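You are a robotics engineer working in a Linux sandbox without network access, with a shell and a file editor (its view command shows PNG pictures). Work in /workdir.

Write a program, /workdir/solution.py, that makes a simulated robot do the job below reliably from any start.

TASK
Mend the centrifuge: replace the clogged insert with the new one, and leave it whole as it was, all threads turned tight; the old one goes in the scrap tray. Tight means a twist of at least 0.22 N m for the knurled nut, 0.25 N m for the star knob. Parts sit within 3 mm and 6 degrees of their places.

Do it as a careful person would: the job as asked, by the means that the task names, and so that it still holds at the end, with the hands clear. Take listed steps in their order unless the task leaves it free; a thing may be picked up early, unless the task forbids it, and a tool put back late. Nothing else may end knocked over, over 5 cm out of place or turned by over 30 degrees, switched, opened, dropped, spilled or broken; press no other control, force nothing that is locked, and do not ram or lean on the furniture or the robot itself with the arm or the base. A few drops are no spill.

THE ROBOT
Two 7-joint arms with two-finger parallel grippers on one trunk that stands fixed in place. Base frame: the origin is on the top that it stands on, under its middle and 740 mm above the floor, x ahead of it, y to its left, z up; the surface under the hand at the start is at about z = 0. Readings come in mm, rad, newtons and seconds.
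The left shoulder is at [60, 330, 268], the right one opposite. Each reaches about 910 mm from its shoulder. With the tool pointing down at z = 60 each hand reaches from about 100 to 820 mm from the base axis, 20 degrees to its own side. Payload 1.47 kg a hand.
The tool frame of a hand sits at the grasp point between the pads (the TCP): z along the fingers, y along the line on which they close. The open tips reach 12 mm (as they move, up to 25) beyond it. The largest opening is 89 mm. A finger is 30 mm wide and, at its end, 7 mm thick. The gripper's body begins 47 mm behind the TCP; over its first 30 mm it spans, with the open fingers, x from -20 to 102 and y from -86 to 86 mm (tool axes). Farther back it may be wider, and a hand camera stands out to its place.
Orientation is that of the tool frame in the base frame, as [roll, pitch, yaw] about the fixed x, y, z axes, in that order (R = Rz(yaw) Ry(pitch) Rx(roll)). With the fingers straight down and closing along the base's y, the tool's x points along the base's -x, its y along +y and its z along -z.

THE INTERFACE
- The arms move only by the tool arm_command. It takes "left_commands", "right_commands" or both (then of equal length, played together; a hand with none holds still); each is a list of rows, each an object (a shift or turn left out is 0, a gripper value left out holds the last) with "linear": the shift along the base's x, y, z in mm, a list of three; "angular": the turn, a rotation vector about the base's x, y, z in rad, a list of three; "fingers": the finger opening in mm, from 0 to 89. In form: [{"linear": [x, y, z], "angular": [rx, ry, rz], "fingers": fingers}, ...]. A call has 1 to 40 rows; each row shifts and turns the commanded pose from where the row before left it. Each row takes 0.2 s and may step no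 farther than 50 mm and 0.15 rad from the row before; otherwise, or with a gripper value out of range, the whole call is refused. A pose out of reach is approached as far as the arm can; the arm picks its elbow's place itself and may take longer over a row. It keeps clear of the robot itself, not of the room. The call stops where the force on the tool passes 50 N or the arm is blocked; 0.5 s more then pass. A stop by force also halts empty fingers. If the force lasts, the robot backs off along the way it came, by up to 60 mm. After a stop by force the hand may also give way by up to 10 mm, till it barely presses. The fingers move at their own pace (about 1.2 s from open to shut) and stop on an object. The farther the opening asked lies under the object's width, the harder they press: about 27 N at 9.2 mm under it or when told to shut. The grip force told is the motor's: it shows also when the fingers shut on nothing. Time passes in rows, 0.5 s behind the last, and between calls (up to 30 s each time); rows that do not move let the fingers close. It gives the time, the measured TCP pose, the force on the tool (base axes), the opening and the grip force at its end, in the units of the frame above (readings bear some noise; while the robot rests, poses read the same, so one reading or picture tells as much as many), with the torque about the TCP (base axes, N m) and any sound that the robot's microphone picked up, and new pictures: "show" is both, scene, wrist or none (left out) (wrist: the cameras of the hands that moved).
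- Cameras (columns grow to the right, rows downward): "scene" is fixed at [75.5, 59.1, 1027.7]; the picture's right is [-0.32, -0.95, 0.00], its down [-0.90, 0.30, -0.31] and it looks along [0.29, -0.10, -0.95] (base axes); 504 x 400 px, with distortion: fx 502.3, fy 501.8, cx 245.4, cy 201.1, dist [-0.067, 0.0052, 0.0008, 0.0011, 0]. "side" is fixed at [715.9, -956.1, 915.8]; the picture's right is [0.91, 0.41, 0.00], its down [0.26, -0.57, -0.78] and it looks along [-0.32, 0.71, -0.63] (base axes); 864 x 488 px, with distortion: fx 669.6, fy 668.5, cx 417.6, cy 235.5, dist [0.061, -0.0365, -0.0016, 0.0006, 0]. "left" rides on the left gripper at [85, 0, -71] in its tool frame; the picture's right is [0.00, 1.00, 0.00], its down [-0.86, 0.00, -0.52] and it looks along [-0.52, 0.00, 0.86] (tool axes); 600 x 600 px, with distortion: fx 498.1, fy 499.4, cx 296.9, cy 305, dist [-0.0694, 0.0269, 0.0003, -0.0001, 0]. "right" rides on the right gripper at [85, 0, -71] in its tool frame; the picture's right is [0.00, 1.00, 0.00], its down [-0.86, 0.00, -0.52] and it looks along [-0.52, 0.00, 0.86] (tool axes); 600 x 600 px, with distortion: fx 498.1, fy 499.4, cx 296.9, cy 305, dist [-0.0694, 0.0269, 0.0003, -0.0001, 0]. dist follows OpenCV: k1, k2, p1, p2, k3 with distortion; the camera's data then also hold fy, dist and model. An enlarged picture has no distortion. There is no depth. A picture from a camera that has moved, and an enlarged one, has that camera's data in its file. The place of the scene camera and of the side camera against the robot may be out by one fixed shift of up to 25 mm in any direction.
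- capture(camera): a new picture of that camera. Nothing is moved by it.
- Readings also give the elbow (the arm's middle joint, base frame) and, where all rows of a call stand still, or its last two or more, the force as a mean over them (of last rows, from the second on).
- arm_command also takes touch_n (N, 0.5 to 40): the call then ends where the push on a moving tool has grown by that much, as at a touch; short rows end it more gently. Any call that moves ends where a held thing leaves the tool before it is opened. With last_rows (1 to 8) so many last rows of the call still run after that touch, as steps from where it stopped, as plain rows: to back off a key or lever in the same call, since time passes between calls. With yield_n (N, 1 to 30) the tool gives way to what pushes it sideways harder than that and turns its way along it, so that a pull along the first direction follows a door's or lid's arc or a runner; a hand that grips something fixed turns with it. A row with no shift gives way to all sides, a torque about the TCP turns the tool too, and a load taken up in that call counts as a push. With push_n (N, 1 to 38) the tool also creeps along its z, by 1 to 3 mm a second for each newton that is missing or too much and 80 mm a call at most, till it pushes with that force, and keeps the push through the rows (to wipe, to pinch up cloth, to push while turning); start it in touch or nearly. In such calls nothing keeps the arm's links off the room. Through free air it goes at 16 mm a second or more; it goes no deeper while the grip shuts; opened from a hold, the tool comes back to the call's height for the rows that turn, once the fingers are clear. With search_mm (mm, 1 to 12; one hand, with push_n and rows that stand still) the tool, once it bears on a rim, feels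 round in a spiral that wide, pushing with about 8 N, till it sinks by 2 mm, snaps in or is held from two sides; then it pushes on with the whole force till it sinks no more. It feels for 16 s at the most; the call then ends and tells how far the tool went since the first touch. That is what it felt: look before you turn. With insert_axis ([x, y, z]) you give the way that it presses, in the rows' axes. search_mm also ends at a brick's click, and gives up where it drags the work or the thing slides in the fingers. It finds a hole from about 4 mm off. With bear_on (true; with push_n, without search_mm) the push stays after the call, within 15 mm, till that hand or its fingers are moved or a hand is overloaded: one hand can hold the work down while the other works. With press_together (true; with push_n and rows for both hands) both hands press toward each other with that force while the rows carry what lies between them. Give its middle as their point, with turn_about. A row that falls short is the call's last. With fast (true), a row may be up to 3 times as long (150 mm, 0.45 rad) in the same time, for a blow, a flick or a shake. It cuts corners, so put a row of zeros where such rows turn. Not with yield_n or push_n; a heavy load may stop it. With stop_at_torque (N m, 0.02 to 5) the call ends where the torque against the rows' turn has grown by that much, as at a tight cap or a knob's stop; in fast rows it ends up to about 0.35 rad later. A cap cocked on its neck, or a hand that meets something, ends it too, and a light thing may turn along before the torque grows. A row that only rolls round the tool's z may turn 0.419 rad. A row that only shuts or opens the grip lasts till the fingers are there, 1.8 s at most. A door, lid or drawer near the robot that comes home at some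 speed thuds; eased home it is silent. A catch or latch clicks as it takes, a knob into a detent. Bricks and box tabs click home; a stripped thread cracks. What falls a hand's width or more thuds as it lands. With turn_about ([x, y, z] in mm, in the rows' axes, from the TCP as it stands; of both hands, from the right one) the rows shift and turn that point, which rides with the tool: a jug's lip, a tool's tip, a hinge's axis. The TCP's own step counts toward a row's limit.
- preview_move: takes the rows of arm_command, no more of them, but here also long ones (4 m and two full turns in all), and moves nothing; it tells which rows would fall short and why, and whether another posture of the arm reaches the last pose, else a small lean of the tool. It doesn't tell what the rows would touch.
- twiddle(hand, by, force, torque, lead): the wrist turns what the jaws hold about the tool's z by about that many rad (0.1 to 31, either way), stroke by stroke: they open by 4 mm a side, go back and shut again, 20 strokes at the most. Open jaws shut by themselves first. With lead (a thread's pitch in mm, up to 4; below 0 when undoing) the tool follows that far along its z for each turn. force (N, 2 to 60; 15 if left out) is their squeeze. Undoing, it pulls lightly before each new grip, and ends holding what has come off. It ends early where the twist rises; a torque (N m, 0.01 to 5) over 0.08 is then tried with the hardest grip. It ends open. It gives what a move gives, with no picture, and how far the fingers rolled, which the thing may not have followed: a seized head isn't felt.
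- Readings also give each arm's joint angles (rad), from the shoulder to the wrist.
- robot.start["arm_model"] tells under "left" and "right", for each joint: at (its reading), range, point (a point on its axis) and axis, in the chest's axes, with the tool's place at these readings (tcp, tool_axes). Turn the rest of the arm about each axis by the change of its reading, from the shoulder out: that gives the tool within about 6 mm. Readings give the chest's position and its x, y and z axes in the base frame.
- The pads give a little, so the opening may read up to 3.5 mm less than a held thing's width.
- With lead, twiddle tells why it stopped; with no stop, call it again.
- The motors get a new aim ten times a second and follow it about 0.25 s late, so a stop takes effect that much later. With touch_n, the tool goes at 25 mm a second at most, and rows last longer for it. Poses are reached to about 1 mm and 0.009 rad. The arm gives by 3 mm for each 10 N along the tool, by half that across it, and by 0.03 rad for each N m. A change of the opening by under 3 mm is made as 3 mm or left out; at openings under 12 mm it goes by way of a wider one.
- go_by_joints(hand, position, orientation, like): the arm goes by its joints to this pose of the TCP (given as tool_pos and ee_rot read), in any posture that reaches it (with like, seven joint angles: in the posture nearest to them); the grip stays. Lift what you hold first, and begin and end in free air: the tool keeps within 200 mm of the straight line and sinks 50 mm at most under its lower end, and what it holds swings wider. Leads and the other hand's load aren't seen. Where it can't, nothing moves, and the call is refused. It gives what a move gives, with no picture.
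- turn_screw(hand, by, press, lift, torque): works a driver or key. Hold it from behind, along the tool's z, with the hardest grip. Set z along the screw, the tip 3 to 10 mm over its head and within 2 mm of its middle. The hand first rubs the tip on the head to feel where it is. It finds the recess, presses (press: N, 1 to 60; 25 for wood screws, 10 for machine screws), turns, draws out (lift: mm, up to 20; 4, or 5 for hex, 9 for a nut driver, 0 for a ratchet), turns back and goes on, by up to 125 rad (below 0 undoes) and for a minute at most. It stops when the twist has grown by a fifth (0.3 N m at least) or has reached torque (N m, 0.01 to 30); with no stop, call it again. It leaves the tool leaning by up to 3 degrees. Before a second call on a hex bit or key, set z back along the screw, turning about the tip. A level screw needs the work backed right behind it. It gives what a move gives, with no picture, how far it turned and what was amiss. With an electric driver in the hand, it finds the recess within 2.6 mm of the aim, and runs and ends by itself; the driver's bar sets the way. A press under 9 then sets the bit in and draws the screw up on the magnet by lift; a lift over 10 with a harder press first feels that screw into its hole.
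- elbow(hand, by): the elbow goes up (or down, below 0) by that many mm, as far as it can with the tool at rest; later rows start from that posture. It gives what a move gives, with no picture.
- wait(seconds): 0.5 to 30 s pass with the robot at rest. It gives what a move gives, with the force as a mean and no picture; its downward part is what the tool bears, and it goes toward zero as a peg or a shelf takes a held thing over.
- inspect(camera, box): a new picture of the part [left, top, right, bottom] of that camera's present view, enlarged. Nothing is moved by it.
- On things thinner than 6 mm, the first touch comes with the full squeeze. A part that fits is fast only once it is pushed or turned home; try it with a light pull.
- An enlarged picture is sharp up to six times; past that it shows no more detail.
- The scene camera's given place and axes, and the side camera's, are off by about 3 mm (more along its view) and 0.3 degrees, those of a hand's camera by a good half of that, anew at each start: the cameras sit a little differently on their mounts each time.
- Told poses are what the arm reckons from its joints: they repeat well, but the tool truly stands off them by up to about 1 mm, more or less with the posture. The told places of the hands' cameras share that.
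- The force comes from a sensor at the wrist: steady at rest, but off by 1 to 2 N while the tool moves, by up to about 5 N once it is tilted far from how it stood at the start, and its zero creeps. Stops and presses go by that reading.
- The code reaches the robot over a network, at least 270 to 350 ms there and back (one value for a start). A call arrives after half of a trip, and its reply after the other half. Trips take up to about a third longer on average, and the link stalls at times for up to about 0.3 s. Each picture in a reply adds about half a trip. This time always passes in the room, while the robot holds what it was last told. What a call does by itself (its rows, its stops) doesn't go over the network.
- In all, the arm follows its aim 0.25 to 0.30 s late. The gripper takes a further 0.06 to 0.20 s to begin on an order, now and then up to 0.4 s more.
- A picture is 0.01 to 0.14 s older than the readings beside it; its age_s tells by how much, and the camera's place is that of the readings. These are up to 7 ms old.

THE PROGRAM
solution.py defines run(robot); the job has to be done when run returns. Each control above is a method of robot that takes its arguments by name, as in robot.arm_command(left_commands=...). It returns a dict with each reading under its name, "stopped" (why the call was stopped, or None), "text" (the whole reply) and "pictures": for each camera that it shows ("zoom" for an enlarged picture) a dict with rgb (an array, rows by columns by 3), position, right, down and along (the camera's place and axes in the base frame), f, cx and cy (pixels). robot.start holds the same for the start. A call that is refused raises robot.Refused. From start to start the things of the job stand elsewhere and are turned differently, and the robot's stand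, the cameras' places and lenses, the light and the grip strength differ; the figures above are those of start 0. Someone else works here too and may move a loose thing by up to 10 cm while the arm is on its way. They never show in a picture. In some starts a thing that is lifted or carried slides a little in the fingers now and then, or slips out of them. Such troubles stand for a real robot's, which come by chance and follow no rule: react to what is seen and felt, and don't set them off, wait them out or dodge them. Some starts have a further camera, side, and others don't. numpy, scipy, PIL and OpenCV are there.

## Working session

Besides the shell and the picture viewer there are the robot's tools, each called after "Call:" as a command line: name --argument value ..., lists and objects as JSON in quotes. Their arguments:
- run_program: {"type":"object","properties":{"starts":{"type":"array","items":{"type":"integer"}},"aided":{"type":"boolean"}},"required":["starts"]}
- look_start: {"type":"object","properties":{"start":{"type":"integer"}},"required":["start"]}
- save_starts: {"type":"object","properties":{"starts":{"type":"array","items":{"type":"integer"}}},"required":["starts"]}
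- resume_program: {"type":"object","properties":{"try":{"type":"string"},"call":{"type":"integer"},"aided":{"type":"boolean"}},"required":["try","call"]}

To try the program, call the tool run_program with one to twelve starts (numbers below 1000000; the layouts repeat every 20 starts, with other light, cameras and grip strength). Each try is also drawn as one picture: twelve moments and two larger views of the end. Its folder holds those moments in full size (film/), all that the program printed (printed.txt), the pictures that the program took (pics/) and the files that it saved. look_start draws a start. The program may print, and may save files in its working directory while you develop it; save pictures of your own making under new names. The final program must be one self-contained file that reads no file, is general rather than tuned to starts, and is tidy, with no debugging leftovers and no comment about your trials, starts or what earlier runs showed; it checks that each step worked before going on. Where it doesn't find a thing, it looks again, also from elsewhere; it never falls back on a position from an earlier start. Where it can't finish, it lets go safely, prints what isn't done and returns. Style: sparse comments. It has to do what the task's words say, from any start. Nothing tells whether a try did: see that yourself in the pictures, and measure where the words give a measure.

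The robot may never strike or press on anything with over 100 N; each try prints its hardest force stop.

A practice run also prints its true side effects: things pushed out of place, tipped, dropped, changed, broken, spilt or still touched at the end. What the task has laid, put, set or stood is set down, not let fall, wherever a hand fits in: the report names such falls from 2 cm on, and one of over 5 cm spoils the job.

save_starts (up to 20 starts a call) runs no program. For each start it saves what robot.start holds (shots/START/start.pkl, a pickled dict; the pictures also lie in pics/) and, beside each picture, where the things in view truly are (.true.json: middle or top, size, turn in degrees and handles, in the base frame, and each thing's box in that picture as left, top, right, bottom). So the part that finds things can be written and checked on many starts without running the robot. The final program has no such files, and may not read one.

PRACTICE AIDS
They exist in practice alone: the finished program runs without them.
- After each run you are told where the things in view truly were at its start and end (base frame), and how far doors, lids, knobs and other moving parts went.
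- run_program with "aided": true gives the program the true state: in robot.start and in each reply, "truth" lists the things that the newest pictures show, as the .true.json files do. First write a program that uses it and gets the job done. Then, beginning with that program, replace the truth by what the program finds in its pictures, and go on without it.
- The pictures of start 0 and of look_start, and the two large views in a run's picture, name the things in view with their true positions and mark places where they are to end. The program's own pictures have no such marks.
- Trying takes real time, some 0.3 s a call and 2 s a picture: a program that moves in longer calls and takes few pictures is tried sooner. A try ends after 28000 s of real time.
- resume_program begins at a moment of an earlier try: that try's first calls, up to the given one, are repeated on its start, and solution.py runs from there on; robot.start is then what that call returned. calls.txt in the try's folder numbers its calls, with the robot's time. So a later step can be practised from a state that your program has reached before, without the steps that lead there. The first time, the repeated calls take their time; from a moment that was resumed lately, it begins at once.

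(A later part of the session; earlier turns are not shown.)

```bash
cd /workdir; cat src/b_arm.py src/c_table.py
```

```text
# ---------------------------------------------------------------- arms

class Mishap(Exception):
    """A step went wrong; it may be tried again after a new look."""


class Failure(Exception):
    """The job cannot be carried on."""


def orient(azimuth, tilt=0.0):
    """Tool axes. The camera trails the azimuth; a tilt leans the fingers toward it, camera underneath."""
    return Rotation.from_euler("yz", [-tilt, azimuth], degrees=True).as_matrix() @ np.diag([-1.0, 1.0, -1.0])


def heading(degrees):
    angle = np.radians(degrees)
    return np.stack([np.cos(angle), np.sin(angle), 0 * angle], axis=-1)


def pointing(azimuth, tilt):
    return heading(azimuth) * np.sin(np.radians(tilt)) - UP * np.cos(np.radians(tilt))


def slanted(tilt):
    """Tells whether a tilt leaves the wrist only some of its azimuths."""
    return not -35 < tilt <= 10


def nearest(angle, to, period=360.0):
    return to + (angle - to + period / 2) % period - period / 2


def gripper_points(opening):
    """Points that fill out the gripper, its camera and the wrist, in tool axes."""
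    tip, half = finger_reach(opening), opening / 2
    boxes = [(-15, 15, half + 13, tip - 42, tip), (-20, 20, half + 42, -80, tip - 42), (-36, 36, 45, -150, -80),
             (-58, -30, 25, -120, -83), (33, 85, 20, -120, -90), (69, 108, 24, -98, -82), (85, 98, 24, -80, -67),
             (-48, 48, 48, -300, -150)]
    points = []
    for x0, x1, y, z0, z1 in boxes:
        steps = [np.linspace(a, b, int((b - a) / 12) + 2) for a, b in ((x0, x1), (-y, y), (z0, z1))]
        grid = np.stack(np.meshgrid(*steps), axis=-1).reshape(-1, 3)
        points.append(grid[((grid == grid.min(axis=0)) | (grid == grid.max(axis=0))).any(axis=1)])
    return np.vstack(points)


class Hand:
    TILTS = -58, 45

    def __init__(self, robot, side):
        self.robot, self.side = robot, side
        self.sign = 1 if side == "left" else -1
        self.shoulder = np.array([60.0, 330.0 * self.sign, 268.0])
        self.reading = robot.start
        self.mount = np.zeros(3)
        self.load = self.hold = self.grasp = None
        self.azimuth = self.neutral(self.position) + self.wrist
        self.resync()

    def read(self, name):
        return np.array(self.reading[f"{self.side}_{name}"], float)

    @property
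    def position(self):
        return self.read("tool_pos")

    @property
    def axes(self):
        return Rotation.from_euler("xyz", self.read("ee_rot")).as_matrix()

    @property
    def opening(self):
        return float(self.read("opening"))

    @property
    def wrist(self):
        """The last joint's angle, counted like the azimuth."""
        return self.sign * np.degrees(self.read("joint angles")[6])

    @property
    def carried(self):
        """Where the held part is, by the last look at it."""
        return Pose(self.position + self.axes @ self.hold.foot, self.axes @ self.hold.axes)

    def carry(self, part, pose):
        self.load, self.hold = part, Pose((pose.foot - self.position) @ self.axes, self.axes.T @ pose.axes)

    def load_at(self, tilt):
        """How the held part would lie about the TCP at azimuth zero."""
        axes = orient(0, tilt)
        return Pose(axes @ self.hold.foot, axes @ self.hold.axes)

    def level_load(self):
        """Plans to stand the held part, or let it tip onto its foot; failing that, to lay it on its side."""
        shape, axis = self.load.shape, self.hold.axes[:, 2]
        tilt = np.degrees(np.arctan2(-axis[0], -axis[2]))
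        if abs(tilt - np.clip(tilt, *self.TILTS)) > 0.7 * np.degrees(np.arctan2(shape.radius, shape.height / 2)):
            tilt -= (125 if shape is CONE else 90) * np.sign(tilt)
        grasp = replace(self.grasp, low=0, tilt=float(np.clip(tilt, *self.TILTS)))
        self.grasp = replace(grasp, low=max(-shape.extent(self.load_at(grasp.tilt))[0] - grasp.height, 0))

    def bearing(self, point):
        return np.degrees(np.arctan2(point[..., 1] - self.shoulder[1], point[..., 0] - self.shoulder[0]))

    def neutral(self, point):
        """The azimuth that has the wrist in mid-range."""
        return self.bearing(point) + 180 * self.sign

    def reaches(self, tcp, azimuth, tilt):
        along = pointing(azimuth, tilt)
        way = tcp - 247 * along - self.shoulder
        lengthwise = (way * along).sum(axis=-1)
        across = np.sqrt((way ** 2).sum(axis=-1) - lengthwise ** 2)
        return (np.hypot(across - 76, lengthwise) < 615) & (np.hypot(way[..., 0], way[..., 1]) > 170)

    def forearm(self, tcp, azimuth, tilt):
        """Middles and radii of two discs that hold the forearm's underside when the tool is slanted."""
        wrist = tcp - 247 * pointing(azimuth, tilt)
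        inward = heading(self.bearing(wrist) + 180)
        return [(wrist + back * inward - drop * UP, radius) for back, drop, radius in ((70, 55, 72), (140, 20, 85))]

    def points(self, opening=None):
        """The gripper and its load, in tool axes."""
        points = gripper_points(self.opening if opening is None else opening)
        if self.load:
            shape = self.load.shape
            hull = [r * heading(a) + z * UP for a in range(0, 360, 20) for r in (shape.radius, shape.radius / 2)
                    for z in (0, shape.height / 2, shape.height)]
            points = np.vstack([points, self.hold.place(np.array(hull))])
        return points

    def resync(self):
        axes = self.axes
        self.azimuth = nearest(np.degrees(np.arctan2(-axes[0, 1], axes[1, 1])), self.azimuth)
        self.tilt = np.degrees(np.arctan2(-axes[2, 0], -axes[2, 2]))
        self.aim = axes

    def send(self, rows, **options):
        """Plays rows; tells whether all of them ran."""
        for i in range(0, len(rows), 40):
            self.reading = self.robot.arm_command(**{f"{self.side}_commands": rows[i:i + 40]}, **options)
            if self.reading["stopped"]:
                break
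        if self.load and self.opening < self.grasp.width - 6:
            part, self.load = self.load, None
            part.pose = self.carried
            self.azimuth = self.neutral(self.position) + self.wrist
            self.resync()
            raise Mishap(f"the {part.name} slipped out of the fingers")
        return not self.reading["stopped"]

    def rows(self, poses, step=45.0, turn=8.0):
        rows, last, aim = [], np.r_[self.position, self.azimuth, self.tilt], self.aim
        for pose in poses:
            way = np.r_[pose] - last
            count = int(max(np.linalg.norm(way[:3]) / step, np.hypot(*way[3:]) / turn)) + 1
            for i in range(1, count + 1):
                axes = orient(*(last + way * i / count)[3:])
                vector = Rotation.from_matrix(axes @ aim.T).as_rotvec()
                rows.append({"linear": (way[:3] / count).tolist(), "angular": vector.tolist()})
                aim = axes
            last = last + way
        return rows

    def can_follow(self, poses, *more):
        rows = self.rows(poses[:1] + poses[:0:-max(len(poses) // 12, 1)][::-1] + list(more), 400, 60)
        return "every row is in reach" in self.robot.preview_move(**{f"{self.side}_commands": rows})["text"]

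    def follow(self, poses, fingers=None, step=45.0):
        """Goes through poses of (position, azimuth, tilt) in free air."""
        rows = self.rows(poses, step)
        if fingers is not None:
            rows[0]["fingers"] = fingers
        done = self.send(rows + [{}])
        goal, self.azimuth, self.tilt = poses[-1]
        self.aim = orient(self.azimuth, self.tilt)
        astray = Rotation.from_matrix(self.axes @ self.aim.T).magnitude()
        if not done or astray > 0.04 or np.linalg.norm(self.position - goal) > 8:
            self.azimuth = self.neutral(self.position) + self.wrist
            self.resync()
            raise Mishap(f"the {self.side} arm did not arrive")

    def go(self, goal, step=45.0):
        self.follow([(goal, self.azimuth, self.tilt)], step=step)

    def settle(self, goal):
        """A fine correction that gives up where it meets something."""
        for slack in (0.6, 0.9):
            way = goal - self.position
            count = int(np.linalg.norm(way) / 5) + 1
            if np.linalg.norm(way) > slack and not self.send([{"linear": (way / count).tolist()}] * count + [{}], touch_n=5):
                return

    def raise_elbow(self):
        """Slanted grasps leave the elbow swung out, which costs reach."""
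        aside = heading(self.bearing(self.position - 247 * self.axes[:, 2]) + 90)
        if abs(aside @ (self.read("elbow") - self.shoulder)) > 60:
            with suppress(self.robot.Refused):
                self.reading = self.robot.elbow(hand=self.side, by=150)

    def unwind(self, limit):
        """Takes the arm back to its plain posture if it has wound round beyond the limit; tells whether it had."""
        if np.abs(self.read("joint angles")[[2, 4]]).max() < limit:
            return False
        self.feel(450, 15)
        bearing = self.bearing(self.position)
        goal = at(self.shoulder + 400 * heading(bearing), 450)
        angles = Rotation.from_matrix(orient(self.neutral(goal))).as_euler("xyz")
        with suppress(self.robot.Refused):
            self.reading = self.robot.go_by_joints(hand=self.side, position=goal.tolist(), orientation=angles.tolist(),
                                                   like=[-self.sign * np.radians(bearing), -0.2, 0, 1.8, 0, 1.6, 0])
            self.azimuth = self.neutral(goal)
            self.resync()
        return True

    def feel(self, z, force, slow=()):
        """Goes straight to height z unless it touches something; it creeps through the height bands in slow."""
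        here, sign = self.position[2], np.sign(z - self.position[2])
        rows = []
        while sign * (z - here) > 0.05:
            ahead = [sign * ((low if sign > 0 else high) - here) for low, high in slow]
            creep = any(low - 0.1 <= here <= high + 0.1 for low, high in slow)
            length = min([1.5 if creep else 20.0, abs(z - here)] + [a for a in ahead if a > 0.1])
            rows.append({"linear": [0, 0, sign * length]})
            here += sign * length
        return self.send(rows, touch_n=force) if rows else True

    def roll(self, degrees, rise=0.0, pace=23.0, **options):
        """Turns about the upright while rising by so much; tells whether it got to the end."""
        if abs(degrees) < 1:
            return True
        count = int(abs(degrees) / pace) + 1
        row = {"linear": [0, 0, rise / count], "angular": [0, 0, np.radians(degrees / count)]}
        start = self.wrist
        try:
            done = self.send([row] * count, **options)
        except self.robot.Refused:
            if pace <= 8:
                raise
            return self.roll(degrees, rise, 8.0, **options)
        if not done:
            yaw = np.degrees(np.arctan2(-self.axes[0, 1], self.axes[1, 1]))
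            degrees = nearest(yaw, self.azimuth + self.wrist - start) - self.azimuth
        self.azimuth += degrees
        self.aim = spin(degrees) @ self.aim
        return done

    def rest(self):
        self.send([{}] * 3)

    def fingers(self, opening):
        self.send([{"fingers": float(opening)}])

    def close_on(self, part, pose):
        self.fingers(0)
        if not -3.5 < self.opening - self.grasp.width < (8 if part.shape is KNOB else 2.5):
            raise Mishap(f"the fingers missed the {part.name}")
        self.carry(part, pose)

    def release(self, opening):
        self.load = None
        self.fingers(opening)

    def look(self):
        picture = self.robot.capture(camera=self.side)["pictures"][self.side]
        return View(picture, self.position, self.axes, self.opening, self.mount)


# ---------------------------------------------------------------- the table

@dataclass(frozen=True)
class Grasp:
    """The shut fingers stand width apart and end low above the part's foot."""
    width: float
    low: float
    opening: float
    tilt: float = 0.0
    PAD = 19  # from the middle of a slanted pad down to its corner

    @property
    def height(self):
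        lean = np.radians(self.tilt)
        return self.low + finger_reach(self.width) * np.cos(lean) + 15 * abs(np.sin(lean))

    def tcp(self, foot, azimuth):
        lean = np.radians(self.tilt)
        back = finger_reach(self.width) * np.sin(lean) - 15 * np.sign(lean) * (np.cos(lean) - 1 + abs(self.tilt) / 45)
        return foot + self.height * UP - back * heading(azimuth)

    def room(self, foot, azimuth):
        """The underside of the open gripper."""
        return self.tcp(foot, azimuth) + underside(gripper_points(self.opening) @ orient(azimuth, self.tilt).T)


@dataclass(eq=False)
class Part:
    """waist is the width and height to take it by when it has tumbled; nip is the last turn, once it is tight."""
    name: str
    shape: Lathe
    seat: float
    grasp: Grasp
    waist: tuple
    torque: float = 0.0
    nip: float = 0.0
    pose: Pose = None

    @property
    def tumbled(self):
        return self.pose.lean > 20

    def grasps(self):
        """Other ways to take hold, for a cramped place or a tumbled part."""
        if self.tumbled:
            width, level = self.waist
            return [Grasp(width, level - Grasp.PAD, min(width + 28, 89), tilt) for tilt in (45, -45, 25, -25, 0)]
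        return [Grasp(self.grasp.width, self.grasp.low + rise, self.grasp.width + 18, tilt)
                for rise in (0, 5) for tilt in (0, 20, -20, 35, -35)]

    def foot(self, grasp):
        """Where it would have to stand upright to be taken in the same way as it must be now."""
        if self.tumbled:
            waist = self.pose.place((grasp.low + grasp.PAD) * UP)
            return at(waist, max(waist[2] - grasp.PAD, max(self.shape.extent(self.pose)[0], 0) + 2.5) - grasp.low)
        neck = self.pose.place(grasp.low * UP)
        return at(neck, max(neck[2] - grasp.low, 0))


def make_parts():
    """The stack from the top down, then the new insert. The deep parts are held aslant, beside the spindle."""
    return [Part("star knob", KNOB, KNOB_SEAT, Grasp(42.4, 3.4, 72), (42.4, 20), torque=0.25, nip=13),
            Part("outer cover", COVER, COVER_SEAT, Grasp(42, 129.4, 68), (42, 147)),
            Part("thrust collar", COLLAR, 135, Grasp(29, 1.8, 55), (29, 15)),
            Part("knurled nut", NUT, NUT_SEAT, Grasp(37, 2.8, 60), (37, 18), torque=0.22, nip=60),
            Part("rotor cover", BOWL, 38, Grasp(36, 78.8, 60), (73, 45)),
            Part("separator cone", CONE, 85, Grasp(30, 12.4, 55, 45), (60, 1)),
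            Part("clogged insert", INSERT, 40, Grasp(64, 11, 89, 45), (64, 25)),
            Part("new insert", INSERT, 40, Grasp(64, 11, 89, 45), (64, 25))]


class Relief:
    """Heights above the table on a grid, and how far things stay clear of them."""
    CELL, CORNER, SIZE = 5.0, np.array([-250.0, -950.0]), (250, 380)
    XY = CORNER + CELL * np.stack(np.meshgrid(*map(np.arange, SIZE), indexing="ij"), axis=-1)
< truncated lines 347-349 >
... heights.copy()
        self.levels = self.distances = None

    @classmethod
    def cells(cls, points):
        index = np.clip((points[..., :2] - cls.CORNER) / cls.CELL + 0.5, 0, np.array(cls.SIZE) - 1).astype(np.int32)
        return index[..., 0], index[..., 1]

    @classmethod
    def within(cls, centre, radius):
        return np.hypot(cls.XY[..., 0] - centre[0], cls.XY[..., 1] - centre[1]) <= radius

    def lift(self, where, height):
        self.heights[where] = np.maximum(self.heights[where], height)

    def clearance(self, points):
        """Level distance from a set of points to whatever stands as high as they do."""
        if self.levels is None:
            self.levels = np.unique(self.heights[self.heights > 0])
            self.distances = np.array([cv2.distanceTransform(np.uint8(self.heights < level), cv2.DIST_L2, 5)
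                                       for level in self.levels] + [np.full(self.SIZE, 200, np.float32)]) * self.CELL
        return self.distances[(np.searchsorted(self.levels, points[..., 2] - 2), *self.cells(points))].min(axis=-1)


def underside(points):
    """Keeps the lowest point of each small column."""
    points = points[np.argsort(points[:, 2])]
    return points[np.unique(np.round(points[:, :2] / 12), axis=0, return_index=True)[1]]


def turned(points, azimuths):
    c, s = heading(azimuths)[..., :1], heading(azimuths)[..., 1:2]
    return np.stack([c * points[:, 0] - s * points[:, 1], s * points[:, 0] + c * points[:, 1], 0 * c + points[:, 2]], -1)


class Table:
    """What is known of the things on the table."""
    TALL = 290.0
    POSTS = ((-10, 0, 42), (60, 330, 85), (60, -330, 85))  # x, y, radius: the mast and the arms' feet
    MAST_FOOT = ((0, 0, 62, 65), (50, 0, 46, 125))  # x, y, radius, height

    def __init__(self, parts):
        self.parts, self.axis, self.tray = parts, None, None
        self.fixed = np.zeros(Relief.SIZE)
        self.colour, self.shunned = None, []

    def bare(self, view):
        """The pixels that show the table's top."""
        warmth, green = view.warmth - self.colour[0], view.green - self.colour[1]
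        return (warmth > -0.05 - 0.32 * abs(self.colour[0])) & (warmth < 0.35) & (np.abs(green) < 0.07)

    def chart(self, views, plate):
        """Takes whatever hides the table's top, and is no known thing, for a tall obstacle."""
        self.colour = [np.median(np.concatenate([getattr(view, k)[~view.covered] for view in views]))
                       for k in ("warmth", "green")]
        floor = np.dstack([Relief.XY, np.zeros(Relief.SIZE)])
        seen, bare = np.zeros((2, *Relief.SIZE), bool)
        known = Relief.within(self.axis, PLATE.radius + 10) | Relief.within((20, 0), 130)
        for x, y, radius in self.POSTS:
            known |= Relief.within((x, y), radius)
        things = [(part.shape, part.pose) for part in self.parts if part.pose] + [(TRAY, self.tray)]
        for view in views:
            row, col, shown = view.lookup(floor)
            seen |= shown
            bare |= shown & self.bare(view)[row, col]
            for shape, pose in things:
                known |= shown & view.outline_mask(view.edges_of(shape, pose, 6)[0], 7)[row, col]
        strange = cv2.morphologyEx(np.uint8(seen & ~bare & ~known), cv2.MORPH_OPEN, np.ones((3, 3), np.uint8))
        _, labels, stats, _ = cv2.connectedComponentsWithStats(strange)
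        boxes = np.isin(labels, np.flatnonzero((stats[:, 4] > 80) & (stats[:, 4] < 500)))
        relief = Relief()
        relief.lift(~seen & ~known, 60)
        relief.lift(cv2.distanceTransform(np.uint8(~boxes), cv2.DIST_L2, 5) < 7, 100)  # their shaded sides look like wood
        relief.lift(cv2.morphologyEx(strange, cv2.MORPH_CLOSE, np.ones((9, 9), np.uint8)) > 0, self.TALL)
        for x, y, radius, height in self.MAST_FOOT:
            relief.lift(Relief.within((x, y), radius), height)
        u, v = np.moveaxis(np.abs(plate.own(floor)), -1, 0)[:2]
        slab, bolts, fittings = (u < 81) & (v < 63), np.hypot(u - 68, v - 50) < 9, (u < 75) & (v < 11)
        for where, height in ((slab, 6), (bolts, 11), (fittings, 23), (Relief.within(self.axis, 55), 28)):
            relief.lift(where, height)
        self.fixed = relief.heights

    def on_spindle(self, pose):
        return gap(pose.foot, self.axis) < 45 and pose.foot[2] > 20

    def stacked(self, pose):
        return gap(pose.foot, self.axis) < 8 and pose.foot[2] > 20 and pose.lean < 6

    def in_tray(self, pose):
        return np.abs(self.tray.own(pose.place(20 * UP))[:2]).max() < TRAY.half[0] - 20 and pose.foot[2] < 40

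    def stands_free(self, part):
        """Tells whether a part surely stands on its foot on the table, and on nothing else."""
        pose = part.pose
        return (pose.lean < 8 and not self.in_tray(pose)
                and self.relief([part]).clearance(at(pose.foot, 3)[None]) > part.shape.radius + 2)

    def blanked(self, view, skip):
        """The view without the known parts, so that they are not taken for another."""
        view = view.without(BASE, upright(self.axis))
        for part in self.parts:
            if part.pose and part not in skip:
                view = view.without(part.shape, part.pose)
        return view

    def relief(self, skip=(), stray=0.0, spindle=True, posts=True):
        """stray widens the loose things, which someone may have moved."""
        relief = Relief(self.fixed)
        if spindle and self.axis is not None:
            relief.lift(Relief.within(self.axis, 39), 40)
            relief.lift(Relief.within(self.axis, 13), SPINDLE_TIP)
        for x, y, radius in self.POSTS:
            if posts:
                relief.lift(Relief.within((x, y), radius), 600)
        if self.tray:
            out = np.abs((Relief.XY - self.tray.foot[:2]) @ self.tray.axes[:2, :2]).max(axis=-1) - TRAY.half[0]
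            relief.lift((out < 2 + stray) & (out > -6 - stray), TRAY.height)
        for part in self.parts:
            if part.pose and part not in skip and (spindle or not self.on_spindle(part.pose)):
                pose, shape = part.pose, part.shape
                ends = pose.place(np.linspace(0, shape.height, 4)[:, None] * UP)
                top = shape.extent(pose)[1]
                for end in ends:
                    relief.lift(Relief.within(end, shape.radius + 2 + (0 if self.on_spindle(pose) else stray)), round(top))
        return relief

    @staticmethod
    def track(hand, goal, azimuth, tilt, turning, bulge):
        """Rows of x, y, azimuth and tilt that lead round the shoulder; the tool turns on the given part of the way."""
        far = [gap(p, hand.shoulder) for p in (hand.position, goal)]
        bearing = [hand.bearing(p) for p in (hand.position, goal)]
        roll = [hand.azimuth - bearing[0], azimuth - bearing[1]]
        s = np.linspace(0, 1, 400)
        turn = np.interp(s, turning, [0, 1])
        tilts = np.interp(turn, [0, 1], [hand.tilt, tilt])
        if abs(roll[1] - roll[0]) > 70 and (slanted(hand.tilt) or slanted(tilt)):
            tilts = np.interp(turn, [0, 0.3, 0.7, 1], [hand.tilt, 0, 0, tilt])
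            roll = np.interp(turn, [0.15 * slanted(hand.tilt), 1 - 0.15 * slanted(tilt)], roll)
        else:
            roll = np.interp(turn, [0, 1], roll)
        bearing, far = np.interp(s, [0, 1], bearing), np.interp(s, [0, 1], far)
        xy = (hand.shoulder + far[:, None] * heading(bearing))[:, :2]
        xy += np.outer(4 * s * (1 - s), bulge * unit(xy[-1] - xy[0])[::-1] * [1, -1])
        path = np.c_[xy, bearing + roll, tilts]
        effort = np.r_[0, np.cumsum(np.maximum(np.hypot(*np.diff(xy, axis=0).T).clip(1e-6) / 30,
                                               np.hypot(*np.diff(path[:, 2:], axis=0).T) / 7.5))]
        marks = np.linspace(0, effort[-1], int(effort[-1]) + 2)
        return np.stack([np.interp(marks, effort, column) for column in path.T], axis=1)

    def routes(self, hand, goal, azimuth, tilt, opening=None):
        """Lists of poses that lead over everything to goal: the one that keeps a load lowest, and the plain one."""
        start, points = hand.position, hand.points(opening)
        relief = self.relief([hand.load], stray=15 if hand.load else 100, posts=False)
        relief.heights[Relief.within(hand.shoulder, 130)] = 0
        heights = cv2.dilate(relief.heights, np.ones((5, 5), np.uint8))
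        ways = [((0, 1), 0)]
        if hand.load:
            ways = product(((0, 1), (0, 0.1), (0.2, 0.4), (0.4, 0.6), (0.6, 0.8), (0.9, 1)), (0, -60, 60))
        routes = []
        for turning, bulge in ways:
            path = self.track(hand, goal, azimuth, tilt, turning, bulge)
            swept = np.array([at(pose, 0) + points @ orient(*pose[2:]).T for pose in path])
            if any(y * hand.sign <= 0 and np.hypot(swept[1:, :, 0] - x, swept[1:, :, 1] - y).min() < radius - 10
                   for x, y, radius in self.POSTS):
                continue
            if slanted(hand.tilt) or slanted(tilt):
                for middle, radius in hand.forearm(path[:, :3] * [1, 1, 0], path[:, 2], path[:, 3:]):
                    disc = [r * heading(a) for r in (radius - 10, radius / 2) for a in range(0, 360, 20)]
                    swept = np.hstack([swept, middle[:, None] + disc + 10 * UP])
            need = maximum_filter1d((heights[Relief.cells(swept)] + 18 - swept[..., 2]).max(axis=1), 3 if hand.load else 5)
            need = np.maximum(need, min(start[2], goal[2]) if hand.load else np.linspace(start[2], goal[2], len(path)))
            need[[0, -1]] = np.maximum(need[[0, -1]], [start[2], goal[2]])
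            levels = np.minimum(np.maximum.accumulate(need), np.maximum.accumulate(need[::-1])[::-1])
            steep = np.abs(np.diff(np.r_[start[2], levels])) > 45
            poses = [(at(pose, z), *pose[2:]) for pose, z in zip(path, levels)]
            poses = [pose for pose, count in zip(poses, 1 + steep + np.r_[steep[1:], 0]) for _ in range(count)]
            routes.append((np.clip(levels - levels.min() - 20, 3, 80).sum() + (len(routes) > 0) * 40, poses))
        best = min(range(len(routes)), key=lambda k: routes[k][0], default=0)
        return [routes[k][1] for k in sorted({0, best}, reverse=True) if routes]

    def stances(self, hand, feet, grasp, relief, margin=8, facing=None):
        """For each foot: azimuths to work from, and a mark for each that is below zero where it won't do."""
        rolls = np.arange(-150, 151, 15.0)
        awkward = np.abs(np.abs(rolls) - 100) / 8 if abs(grasp.tilt) > 30 else np.abs(rolls) / 30
        azimuths = hand.neutral(feet)[:, None] + rolls
        if facing is not None:
            azimuths = nearest(facing, azimuths, 15)
        tcp = grasp.tcp(feet[:, None], azimuths)
        points = hand.points(grasp.opening) if grasp is hand.grasp else gripper_points(grasp.opening)
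        points = underside(points @ orient(0, grasp.tilt).T)
        clear = np.stack([relief.clearance(tcp[:, k, None] + turned(points, azimuths[:, k]))
                          for k in range(len(rolls))], axis=1)
        usable = hand.reaches(tcp, azimuths, grasp.tilt) & hand.reaches(tcp + 130 * UP, azimuths, grasp.tilt)
        if grasp.tilt:
            things = Relief(relief.heights * (relief.heights <= self.TALL))
            for middle, radius in hand.forearm(tcp, azimuths, grasp.tilt):
                usable &= things.clearance(middle[..., None, :]) > radius
        return azimuths, np.where(usable & (clear >= margin), 20 + np.minimum(clear, 40) - awkward, -1)

    def azimuths(self, hand, foot, grasp, relief, margin=8, facing=None):
        azimuths, marks = self.stances(hand, foot[None], grasp, relief, margin, facing)
        return [azimuths[0, k] for k in np.argsort(-marks[0]) if marks[0, k] > 0]

    def approaches(self, hand, part, grasp, margin=8):
        """Stances to take a loose part from. One that leans or lies is taken along its axis, from its top's side."""
        foot, relief, top = part.foot(grasp), self.relief([part]), part.pose.axes[:, 2]
        if 10 < part.pose.lean < 165:
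            facing = np.degrees(np.arctan2(top[1], top[0])) + 180 * (grasp.tilt >= 0)
            azimuths = [azimuth for side in ((0,) if grasp.tilt else (0, 180))
                        for azimuth in self.azimuths(hand, foot, grasp, relief, margin, facing)
                        if abs(nearest(facing + side, azimuth) - azimuth) < 1]
        elif part.shape is KNOB:
            azimuths = [azimuth for azimuth in self.azimuths(hand, foot, grasp, relief, margin, part.pose.yaw)
                        if abs(nearest(part.pose.yaw, azimuth, 60) - azimuth) < 1]
        else:
            azimuths = self.azimuths(hand, foot, grasp, relief, margin)
        return [(grasp.tcp(foot, azimuth), azimuth) for azimuth in azimuths]

    def landings(self, hand, spot, relief):
        """Stances to put the held part down from. One that is laid on its side has to be taken again aslant."""
        grasp = hand.grasp
        azimuths, top = self.azimuths(hand, spot, grasp, relief), hand.load_at(grasp.tilt).axes[0, 2]
        if abs(top) > 0.78:
            again = self.azimuths(hand, spot, Grasp(grasp.width, 5, 89, -45 * np.sign(top)), relief)
            azimuths.sort(key=lambda azimuth: (again + [azimuth]).index(azimuth))
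        return [(grasp.tcp(spot, azimuth), azimuth) for azimuth in azimuths]

    def free_spots(self, part, uses, needed, relief, space):
        """Places to stand a part, best first, where each (hand, grasp) in uses can get at it."""
        feet = np.array([(x, y, 0.0) for x in np.arange(100, 700, 25) for y in np.arange(-750, 600, 25)])
        room = relief.clearance(feet[:, None]) - part.shape.radius
        good = room > space
        for points in needed:
            low = points[points[:, 2] < part.shape.height + 20]
            if len(low):
                good &= np.linalg.norm(feet[:, None, :2] - low[:, :2], axis=2).min(axis=1) > part.shape.radius + 25
        for foot in self.shunned:
            good &= np.linalg.norm(feet - foot, axis=1) > 60
        for hand, _ in uses:
            good &= np.abs(np.hypot(*(feet - hand.shoulder)[:, :2].T) - 440) < 190
        feet, room = feet[good], room[good]
        marks = np.minimum(room, 70) - 0.12 * np.hypot(*(feet - self.axis)[:, :2].T)
        marks += 0.25 * np.minimum(relief.clearance(feet[:, None] + 200 * UP), 160)
        start = self.axis + 100 * unit(feet - self.axis)
        way = np.moveaxis(np.linspace(start, feet, 12), 0, 1) + 12 * UP
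        marks += 0.5 * np.minimum(relief.clearance(way) - part.shape.radius, 0)
        for hand, grasp in uses:
            stances = self.stances(hand, feet, grasp, relief)[1]
            marks += np.where(stances.max(axis=1) > 0, stances.max(axis=1), -1e6) + 5 * np.minimum((stances > 0).sum(axis=1), 5)
            marks -= 0.25 * np.maximum(np.hypot(*(feet - hand.shoulder)[:, :2].T) - 500, 0)
        return [feet[k] for k in np.argsort(-marks) if marks[k] > -1e5]
```

```bash
cd /workdir; sed -n 1,330p src/d_job.py
```

```text
# ---------------------------------------------------------------- the job

class Job:
    SURE, FOUND, PLAIN = 0.4, 0.55, 0.65  # edge support: where a part is expected, anywhere, and beyond doubt
    SURVEY = ((330, 230), (380, 0), (430, -250), (400, -480))
    ELSEWHERE = ((230, 80), (520, 120), (260, -180), (580, -380), (250, 330), (280, -620))

    def __init__(self, robot):
        self.hand, self.helper = Hand(robot, "right"), Hand(robot, "left")
        self.parts = make_parts()
        *self.stack, self.old, self.new = self.parts
        self.cone = self.stack[-1]
        self.table = Table(self.parts)
        self.rooms, self.seats, self.azimuths, self.earlier = {}, {}, {}, {}
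        self.stance, self.failed = (np.zeros(3), 0.0), []
        self.steps = ([("take off", self.park, part) for part in self.stack] + [("scrap", self.scrap, self.old)]
                      + [("fit", self.install, part) for part in [self.new] + self.stack[::-1]])

    def run(self):
        self.stow(self.helper)
        self.persist(self.survey)
        self.plan()
        while self.steps:
            self.persist(*self.steps[0][1:])
            self.steps.pop(0)
        self.stow(self.hand)

    def persist(self, step, *part):
        self.failed = []
        for attempt in range(10):
            try:
                if attempt and part:
                    self.recover(*part)
                return step(*part)
            except Mishap as mishap:
                trouble = mishap
                self.failed.append(self.stance)
                print(f"{trouble}; looking again")
        raise Failure(trouble)

    def give_up(self):
        """Puts down whatever is held and takes the hands away."""
        for hand in (self.hand, self.helper):
            with suppress(Mishap, Failure):
                self.back_off(hand)
                if hand.load:
                    self.stand(hand, hand.load.grasp)
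            with suppress(Mishap, Failure):
                if hand.load:
                    hand.feel(0, 5)
                    hand.release(hand.grasp.opening)
                self.stow(hand)

    # ---- getting about

    def travel(self, hand, stances, tilt, hover=0.0, opening=None):
        """Goes to above the first (tcp, azimuth) that the arm can get to; tells whether there was one."""
        def failures(stance):
            return sum(gap(tcp, stance[0]) < 40 and abs(azimuth - stance[1]) < 40 for tcp, azimuth in self.failed) // 2

        def attempt(way_out):
            for tcp, azimuth in sorted(stances, key=failures)[:12]:
                for poses in self.table.routes(hand, tcp + hover * UP, azimuth, tilt, opening):
                    if hand.can_follow(poses, (tcp, azimuth, tilt), (at(tcp, max(tcp[2], way_out)), azimuth, tilt)):
                        self.stance = tcp, azimuth
                        hand.follow(poses, opening)
                        if not slanted(tilt):
                            hand.raise_elbow()
                        return True
            return False

        hand.unwind(1.8)
        return attempt(260) or attempt(0) or bool(stances) and hand.unwind(1.0) and attempt(0)

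    def stow(self, hand):
        bearing = 70.0 if hand is self.helper else -25.0
        goal = at(hand.shoulder + 430 * heading(bearing), 420)
        roll = np.clip(hand.azimuth - hand.neutral(hand.position), -140, 140)
        stances = [(goal, hand.neutral(goal) + r) for r in (roll, roll / 2, 0)]
        if gap(hand.position, goal) > 20 and not self.travel(hand, stances, 0.0):
            raise Failure(f"the {hand.side} arm cannot be put aside")

    def overlook(self, xy, height=420):
        """A picture straight down on a place."""
        hand, point = self.hand, at(xy, 0)
        far = np.clip(gap(point, hand.shoulder) - 36, 250, 590)
        goals = [at(hand.shoulder + r * heading(hand.bearing(point) - aside), height)
                 for aside in (0, 12, 24) for r in (far, (far + 420) / 2, 420)]
        opening = None if hand.load else 89
        if not self.travel(hand, [(goal, hand.neutral(goal)) for goal in goals], -31.0, opening=opening):
            raise Mishap("no view of the table can be reached")
        hand.rest()
        view = hand.look()
        return view.without(hand.load.shape, hand.carried) if hand.load else view

    def over_spindle(self, part, foot, hover):
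        hand, grasp = self.hand, part.grasp
        relief = self.table.relief([part], spindle=False)
        azimuths = self.table.azimuths(hand, at(foot, part.seat), grasp, relief) if grasp.tilt else [hand.neutral(foot)]
        azimuths.sort(key=lambda azimuth: abs(azimuth - self.azimuths.get(grasp.tilt, azimuth)))
        stances = [(grasp.tcp(at(foot, part.seat), a), a) for a in azimuths]
        if not self.travel(hand, stances, grasp.tilt, hover, None if hand.load else grasp.opening):
            raise Mishap(f"there is no way to the spindle for the {part.name}")
        self.azimuths.setdefault(grasp.tilt, hand.azimuth)

    def back_off(self, hand):
        """Lifts the hand out of whatever it was at; lets go of a part that is stuck."""
        if hand.grasp and not hand.load:
            hand.fingers(hand.grasp.opening)
        z = hand.position[2]
        if z < 380 and not hand.feel(z + 25, 15) and hand.load:
            hand.load.pose = hand.carried
            hand.release(hand.grasp.opening)
        elif z < 380 and hand.position[2] < z + 15:
            hand.settle(hand.position + [20, 30 * hand.sign, 0])  # out from under the other arm

    # ---- finding things

    def survey(self):
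        hand, table = self.hand, self.table
        views, knobs = [], []
        for spots in (self.SURVEY, self.ELSEWHERE):
            for spot in spots:
                views.append(self.overlook(spot))
                knobs.append(self.find_knob(views[-1]))
            knob = max(knobs, key=lambda pose: pose.support)
            self.set_axis(knob)
            table.tray, self.new.pose = self.find_tray(views), self.find_upright(views, self.new, 0.72)
            if knob.support > 0.5 and table.tray and self.new.pose:
                break
        else:
            raise Mishap("the centrifuge, the new insert and the scrap tray were not all found")
        self.earlier = {spot: table.blanked(view, []) for spot, view in zip(self.SURVEY + self.ELSEWHERE, views)}
        above = min(views, key=lambda view: gap(view.eye, table.axis))
        table.chart(views, match([table.blanked(above, [])], PLATE, upright(table.axis), 5))
        self.over_spindle(self.stack[0], table.axis, 55)
        middle, round_about = hand.azimuth - hand.wrist, []
        hand.go(at(table.axis, 250))
        for turn in (-120, 0, 120):
            hand.roll(middle + turn - hand.azimuth)
            hand.rest()
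            round_about.append(hand.look())
        knob = calibrate(round_about, knob)
        if knob.support < self.SURE:
            hand.mount[:] = 0
            raise Mishap("the star knob does not show on the centrifuge")
        self.set_axis(knob)

    def set_axis(self, knob):
        self.table.axis = at(knob.foot, 0)
        for part in self.stack + [self.old]:
            part.pose = upright(at(knob.foot, part.seat), knob.yaw)

    @staticmethod
    def find_knob(view):
        """The knob, where it sits on the outer cover."""
        fits = []
        for cover in sweep(view, COVER, upright(at(view.eye, COVER_SEAT)), 300, 3):
            knob = match([view], KNOB, upright(at(cover.foot, KNOB_SEAT)), 8, count=1)
            cover = refine([view.without(KNOB, knob)], COVER, cover)
            fits.append(replace(knob, support=min(knob.support, cover.support) * (gap(knob.foot, cover.foot) < 5)))
        return max(fits, key=lambda pose: pose.support)

    def find_tray(self, views):
        fits = []
        for view in views:
            yellow = (view.green - np.median(view.green) > 0.22) & (view.warmth > np.median(view.warmth)) & ~view.covered
            count, _, stats, middles = cv2.connectedComponentsWithStats(np.uint8(yellow))
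            if count > 1 and stats[1:, 4].max() > 4000:
                middle = view.on_level(middles[1 + stats[1:, 4].argmax()], 15)[0]
                fit = match([view], TRAY, upright(at(middle, 0)), 45)
                fits.append(replace(fit, support=fit.support * min(1, 0.3 + support(view, TRAY, fit)[1])))
        return max([fit for fit in fits if fit.support > self.FOUND], key=lambda pose: pose.support, default=None)

    def find_upright(self, views, part, least):
        fits = [match([self.table.blanked(view, [part, self.hand.load])], part.shape, upright(at(view.eye, 0)), 320, count=4)
                for view in views]
        return max([fit for fit in fits if fit.support > least], key=lambda pose: pose.support, default=None)

    def find_on_spindle(self, part):
        """The best fit of a part that slid down the spindle, or caught on its tip or its shoulder."""
        hand, axis, views = self.hand, self.table.axis, []
        for roll in (-45, 45):
            if not self.travel(hand, [(at(axis, SPINDLE_TIP + 60), hand.neutral(axis) + roll)], 0.0, opening=89):
                raise Mishap("no view of the spindle can be reached")
            hand.rest()
            views.append(hand.look())
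        half = (SPINDLE_TIP - part.seat) / 2
        fits = [match(views, part.shape, upright(at(axis, part.seat + half)), half + 2, "xyz",
                      np.array([UP, 0.03 * hand.axes[:, 1]]))]
        for level in (SPINDLE_TIP, NUT_SEAT + 10):
            if level > part.seat + part.shape.mouth:
                fits += [fit for fit in match_hanging(views, part.shape, at(axis, level)) if fit.lean > 6]
        fits = [fit for fit in fits if self.table.on_spindle(fit) and fit.foot[2] > part.seat - 3]
        return max(fits, key=lambda fit: fit.support - 0.03 * (fit.lean > 6), default=upright(axis))

    def leads(self, part, spot):
        """Where a lost part may be, by a look from above: standing somewhere, or where the table has changed."""
        view, shape = self.table.blanked(self.overlook(spot), [part, self.hand.load]), part.shape
        fits = [match([view], shape, upright(at(view.eye, 0)), 320, count=4)]
        if spot in self.earlier:
            places = view.blobs(view.change_since(self.earlier[spot]), shape)
            fits += [match_fallen([view], shape, at(place, 0), 10 + 0.6 * shape.radius) for place in places[:4]]
        fits = sorted([fit for fit in fits if fit.support > 0.5], key=lambda fit: -fit.support)
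        return [fit.place(shape.height / 2 * UP) for fit in fits]

    def examine(self, part, place):
        """The best fit of a part at a place, by two close looks."""
        hand, table = self.hand, self.table
        aside = (30 + part.shape.radius / 2) * heading(hand.bearing(place) + 90)
        views = [table.blanked(self.overlook(place + side, 220 + part.shape.height), [part, hand.load])
                 for side in (aside, -aside)]
        floor = TRAY_FLOOR * table.in_tray(upright(at(place, 0)))
        pose = match_fallen(views, part.shape, at(place, floor), 15)
        if pose.lean < 6 and pose.foot[2] < floor + 4:
            return Pose(at(pose.foot, floor), spin(pose.yaw), pose.support)
        return pose

    def sightings(self, part):
        """Yields fits of a lost part, from the likeliest place to the last."""
        last = part.pose
        if gap(last.foot, self.table.axis) < 60 and not self.hand.load:
            part.pose = upright(at(self.table.axis, min(last.foot[2], SPINDLE_TIP)), last.yaw)
            yield self.find_on_spindle(part)
        else:
            part.pose = None
        for spot in (tuple(last.foot[:2]), *self.SURVEY, *self.ELSEWHERE):
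            for place in self.leads(part, spot):
                yield self.examine(part, place)

    def search(self, part):
        best = replace(part.pose, support=self.FOUND)
        try:
            for pose in self.sightings(part):
                best = max(best, pose, key=lambda fit: fit.support)
                if best.support > self.PLAIN:
                    break
        finally:
            part.pose = best
        if best.support == self.FOUND:
            raise Failure(f"the {part.name} is lost")

    def sight(self, hand, part, reach, free="xy"):
        """Looks for a part close to where it should be."""
        pose = match([hand.look()], part.shape, part.pose, reach, "xyz" if free == "xy" and hand.tilt > 10 else free)
        if pose.support < self.SURE or np.linalg.norm(pose.foot - part.pose.foot) > reach + 4:
            raise Mishap(f"the {part.name} is not where it was")
        if free == "xy":
            pose.foot[2] = part.pose.foot[2]
        part.pose = pose
        return pose

    def sight_load(self, hand):
        """Measures how the part sits in the fingers."""
        part, expected = hand.load, hand.carried
        pads = expected.own(hand.position + (finger_reach(hand.opening) - 6) * hand.axes[:, 2])[2]
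        pose = match_held(hand.look(), part.shape, expected, np.clip(pads, 2, part.shape.height - 5))
        if pose.support > self.SURE:
            hand.carry(part, pose)
            if pose.axes[:, 2] @ expected.axes[:, 2] < np.cos(np.radians(8)):
                hand.level_load()
                raise Mishap(f"the {part.name} has swung in the fingers")

    def recover(self, part):
        """Gets the hands clear and brings the places of the things round about up to date."""
        hand, table = self.hand, self.table
        for arm in (hand, self.helper):
            self.back_off(arm)
        if self.helper.load:
            self.stand(self.helper, part.grasp)
        self.stow(self.helper)
        if not hand.load:
            self.search(part)
        view = self.overlook(hand.position if hand.load else part.pose.foot)
        table.tray = self.find_tray([view]) or table.tray
        for other in self.parts:
            if other is not part and not table.on_spindle(other.pose) and gap(other.pose.foot, view.eye) < 170:
                shown = table.blanked(view, [other, hand.load])
                if (support(shown, other.shape, other.pose)[1] > 0.7
                        and match([shown], other.shape, other.pose, 5).support < self.SURE):
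                    self.search(other)

    # ---- planning

    def plan(self):
        """Keeps room free for the slanted grasps, before anything is put down."""
        hand, table, slant = self.hand, self.table, self.new.grasp
        stripped = table.relief(self.stack + [self.old])
        for key, foot, relief in ((None, self.old.pose.foot, table.relief(spindle=False)),
                                  (self.old, at(table.tray.foot, TRAY_FLOOR), stripped),
                                  (self.new, self.new.pose.foot, table.relief(self.parts))):
            self.rooms[key] = [slant.room(foot, a) for a in table.azimuths(hand, foot, slant, relief)[:2]]
        for part in [self.new] * (len(self.rooms[self.new]) < 2) + [self.cone]:
            for spot in self.spots(part, [(hand, part.grasp)], stripped)[:1]:
                room = part.grasp.room(spot, table.azimuths(hand, spot, part.grasp, stripped)[0])
                self.rooms[part] = [np.vstack([room, spot + part.shape.radius * heading(np.arange(0, 360, 30))])]

    def spots(self, part, uses, relief):
        """Free places for a part that spare as much of the planned room as can be."""
        for count, space in ((2, 35), (1, 35), (1, 15), (0, 35), (0, 15)):
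            needed = [room for key, rooms in self.rooms.items() if key is not part for room in rooms[:count]]
            spots = self.table.free_spots(part, uses, needed, relief, space)
            if spots:
                return spots
        return []

    # ---- taking and putting

    def pick_up(self, hand, part, grasp, margin=8):
        """Takes a loose part; tells whether there was a way to it."""
        free = "xy" if self.table.stands_free(part) else "xyzabc"
        level = part.shape.extent(part.pose)[1] + (45 if grasp.tilt else 55)
        hover = level - part.foot(grasp)[2] - grasp.height
        if not self.travel(hand, self.table.approaches(hand, part, grasp, margin), grasp.tilt, hover, grasp.opening):
            self.table.shunned.append(part.pose.foot)
            return False
        hand.grasp = grasp
        if not hand.feel(level, 6):
            raise Mishap(f"something stands in the way to the {part.name}")
        self.sight(hand, part, 15, free)
        if part.shape is KNOB and not part.tumbled:
            hand.roll(nearest(part.pose.yaw, hand.azimuth, 60) - hand.azimuth)
        tcp = grasp.tcp(part.foot(grasp), hand.azimuth)
        hand.settle(at(tcp, hand.position[2]))
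        if not hand.feel(tcp[2], 5):
            if not part.tumbled or hand.position[2] > tcp[2] + 15:
                raise Mishap(f"the fingers met something at the {part.name}")
            hand.go(hand.position + 3 * UP)
```

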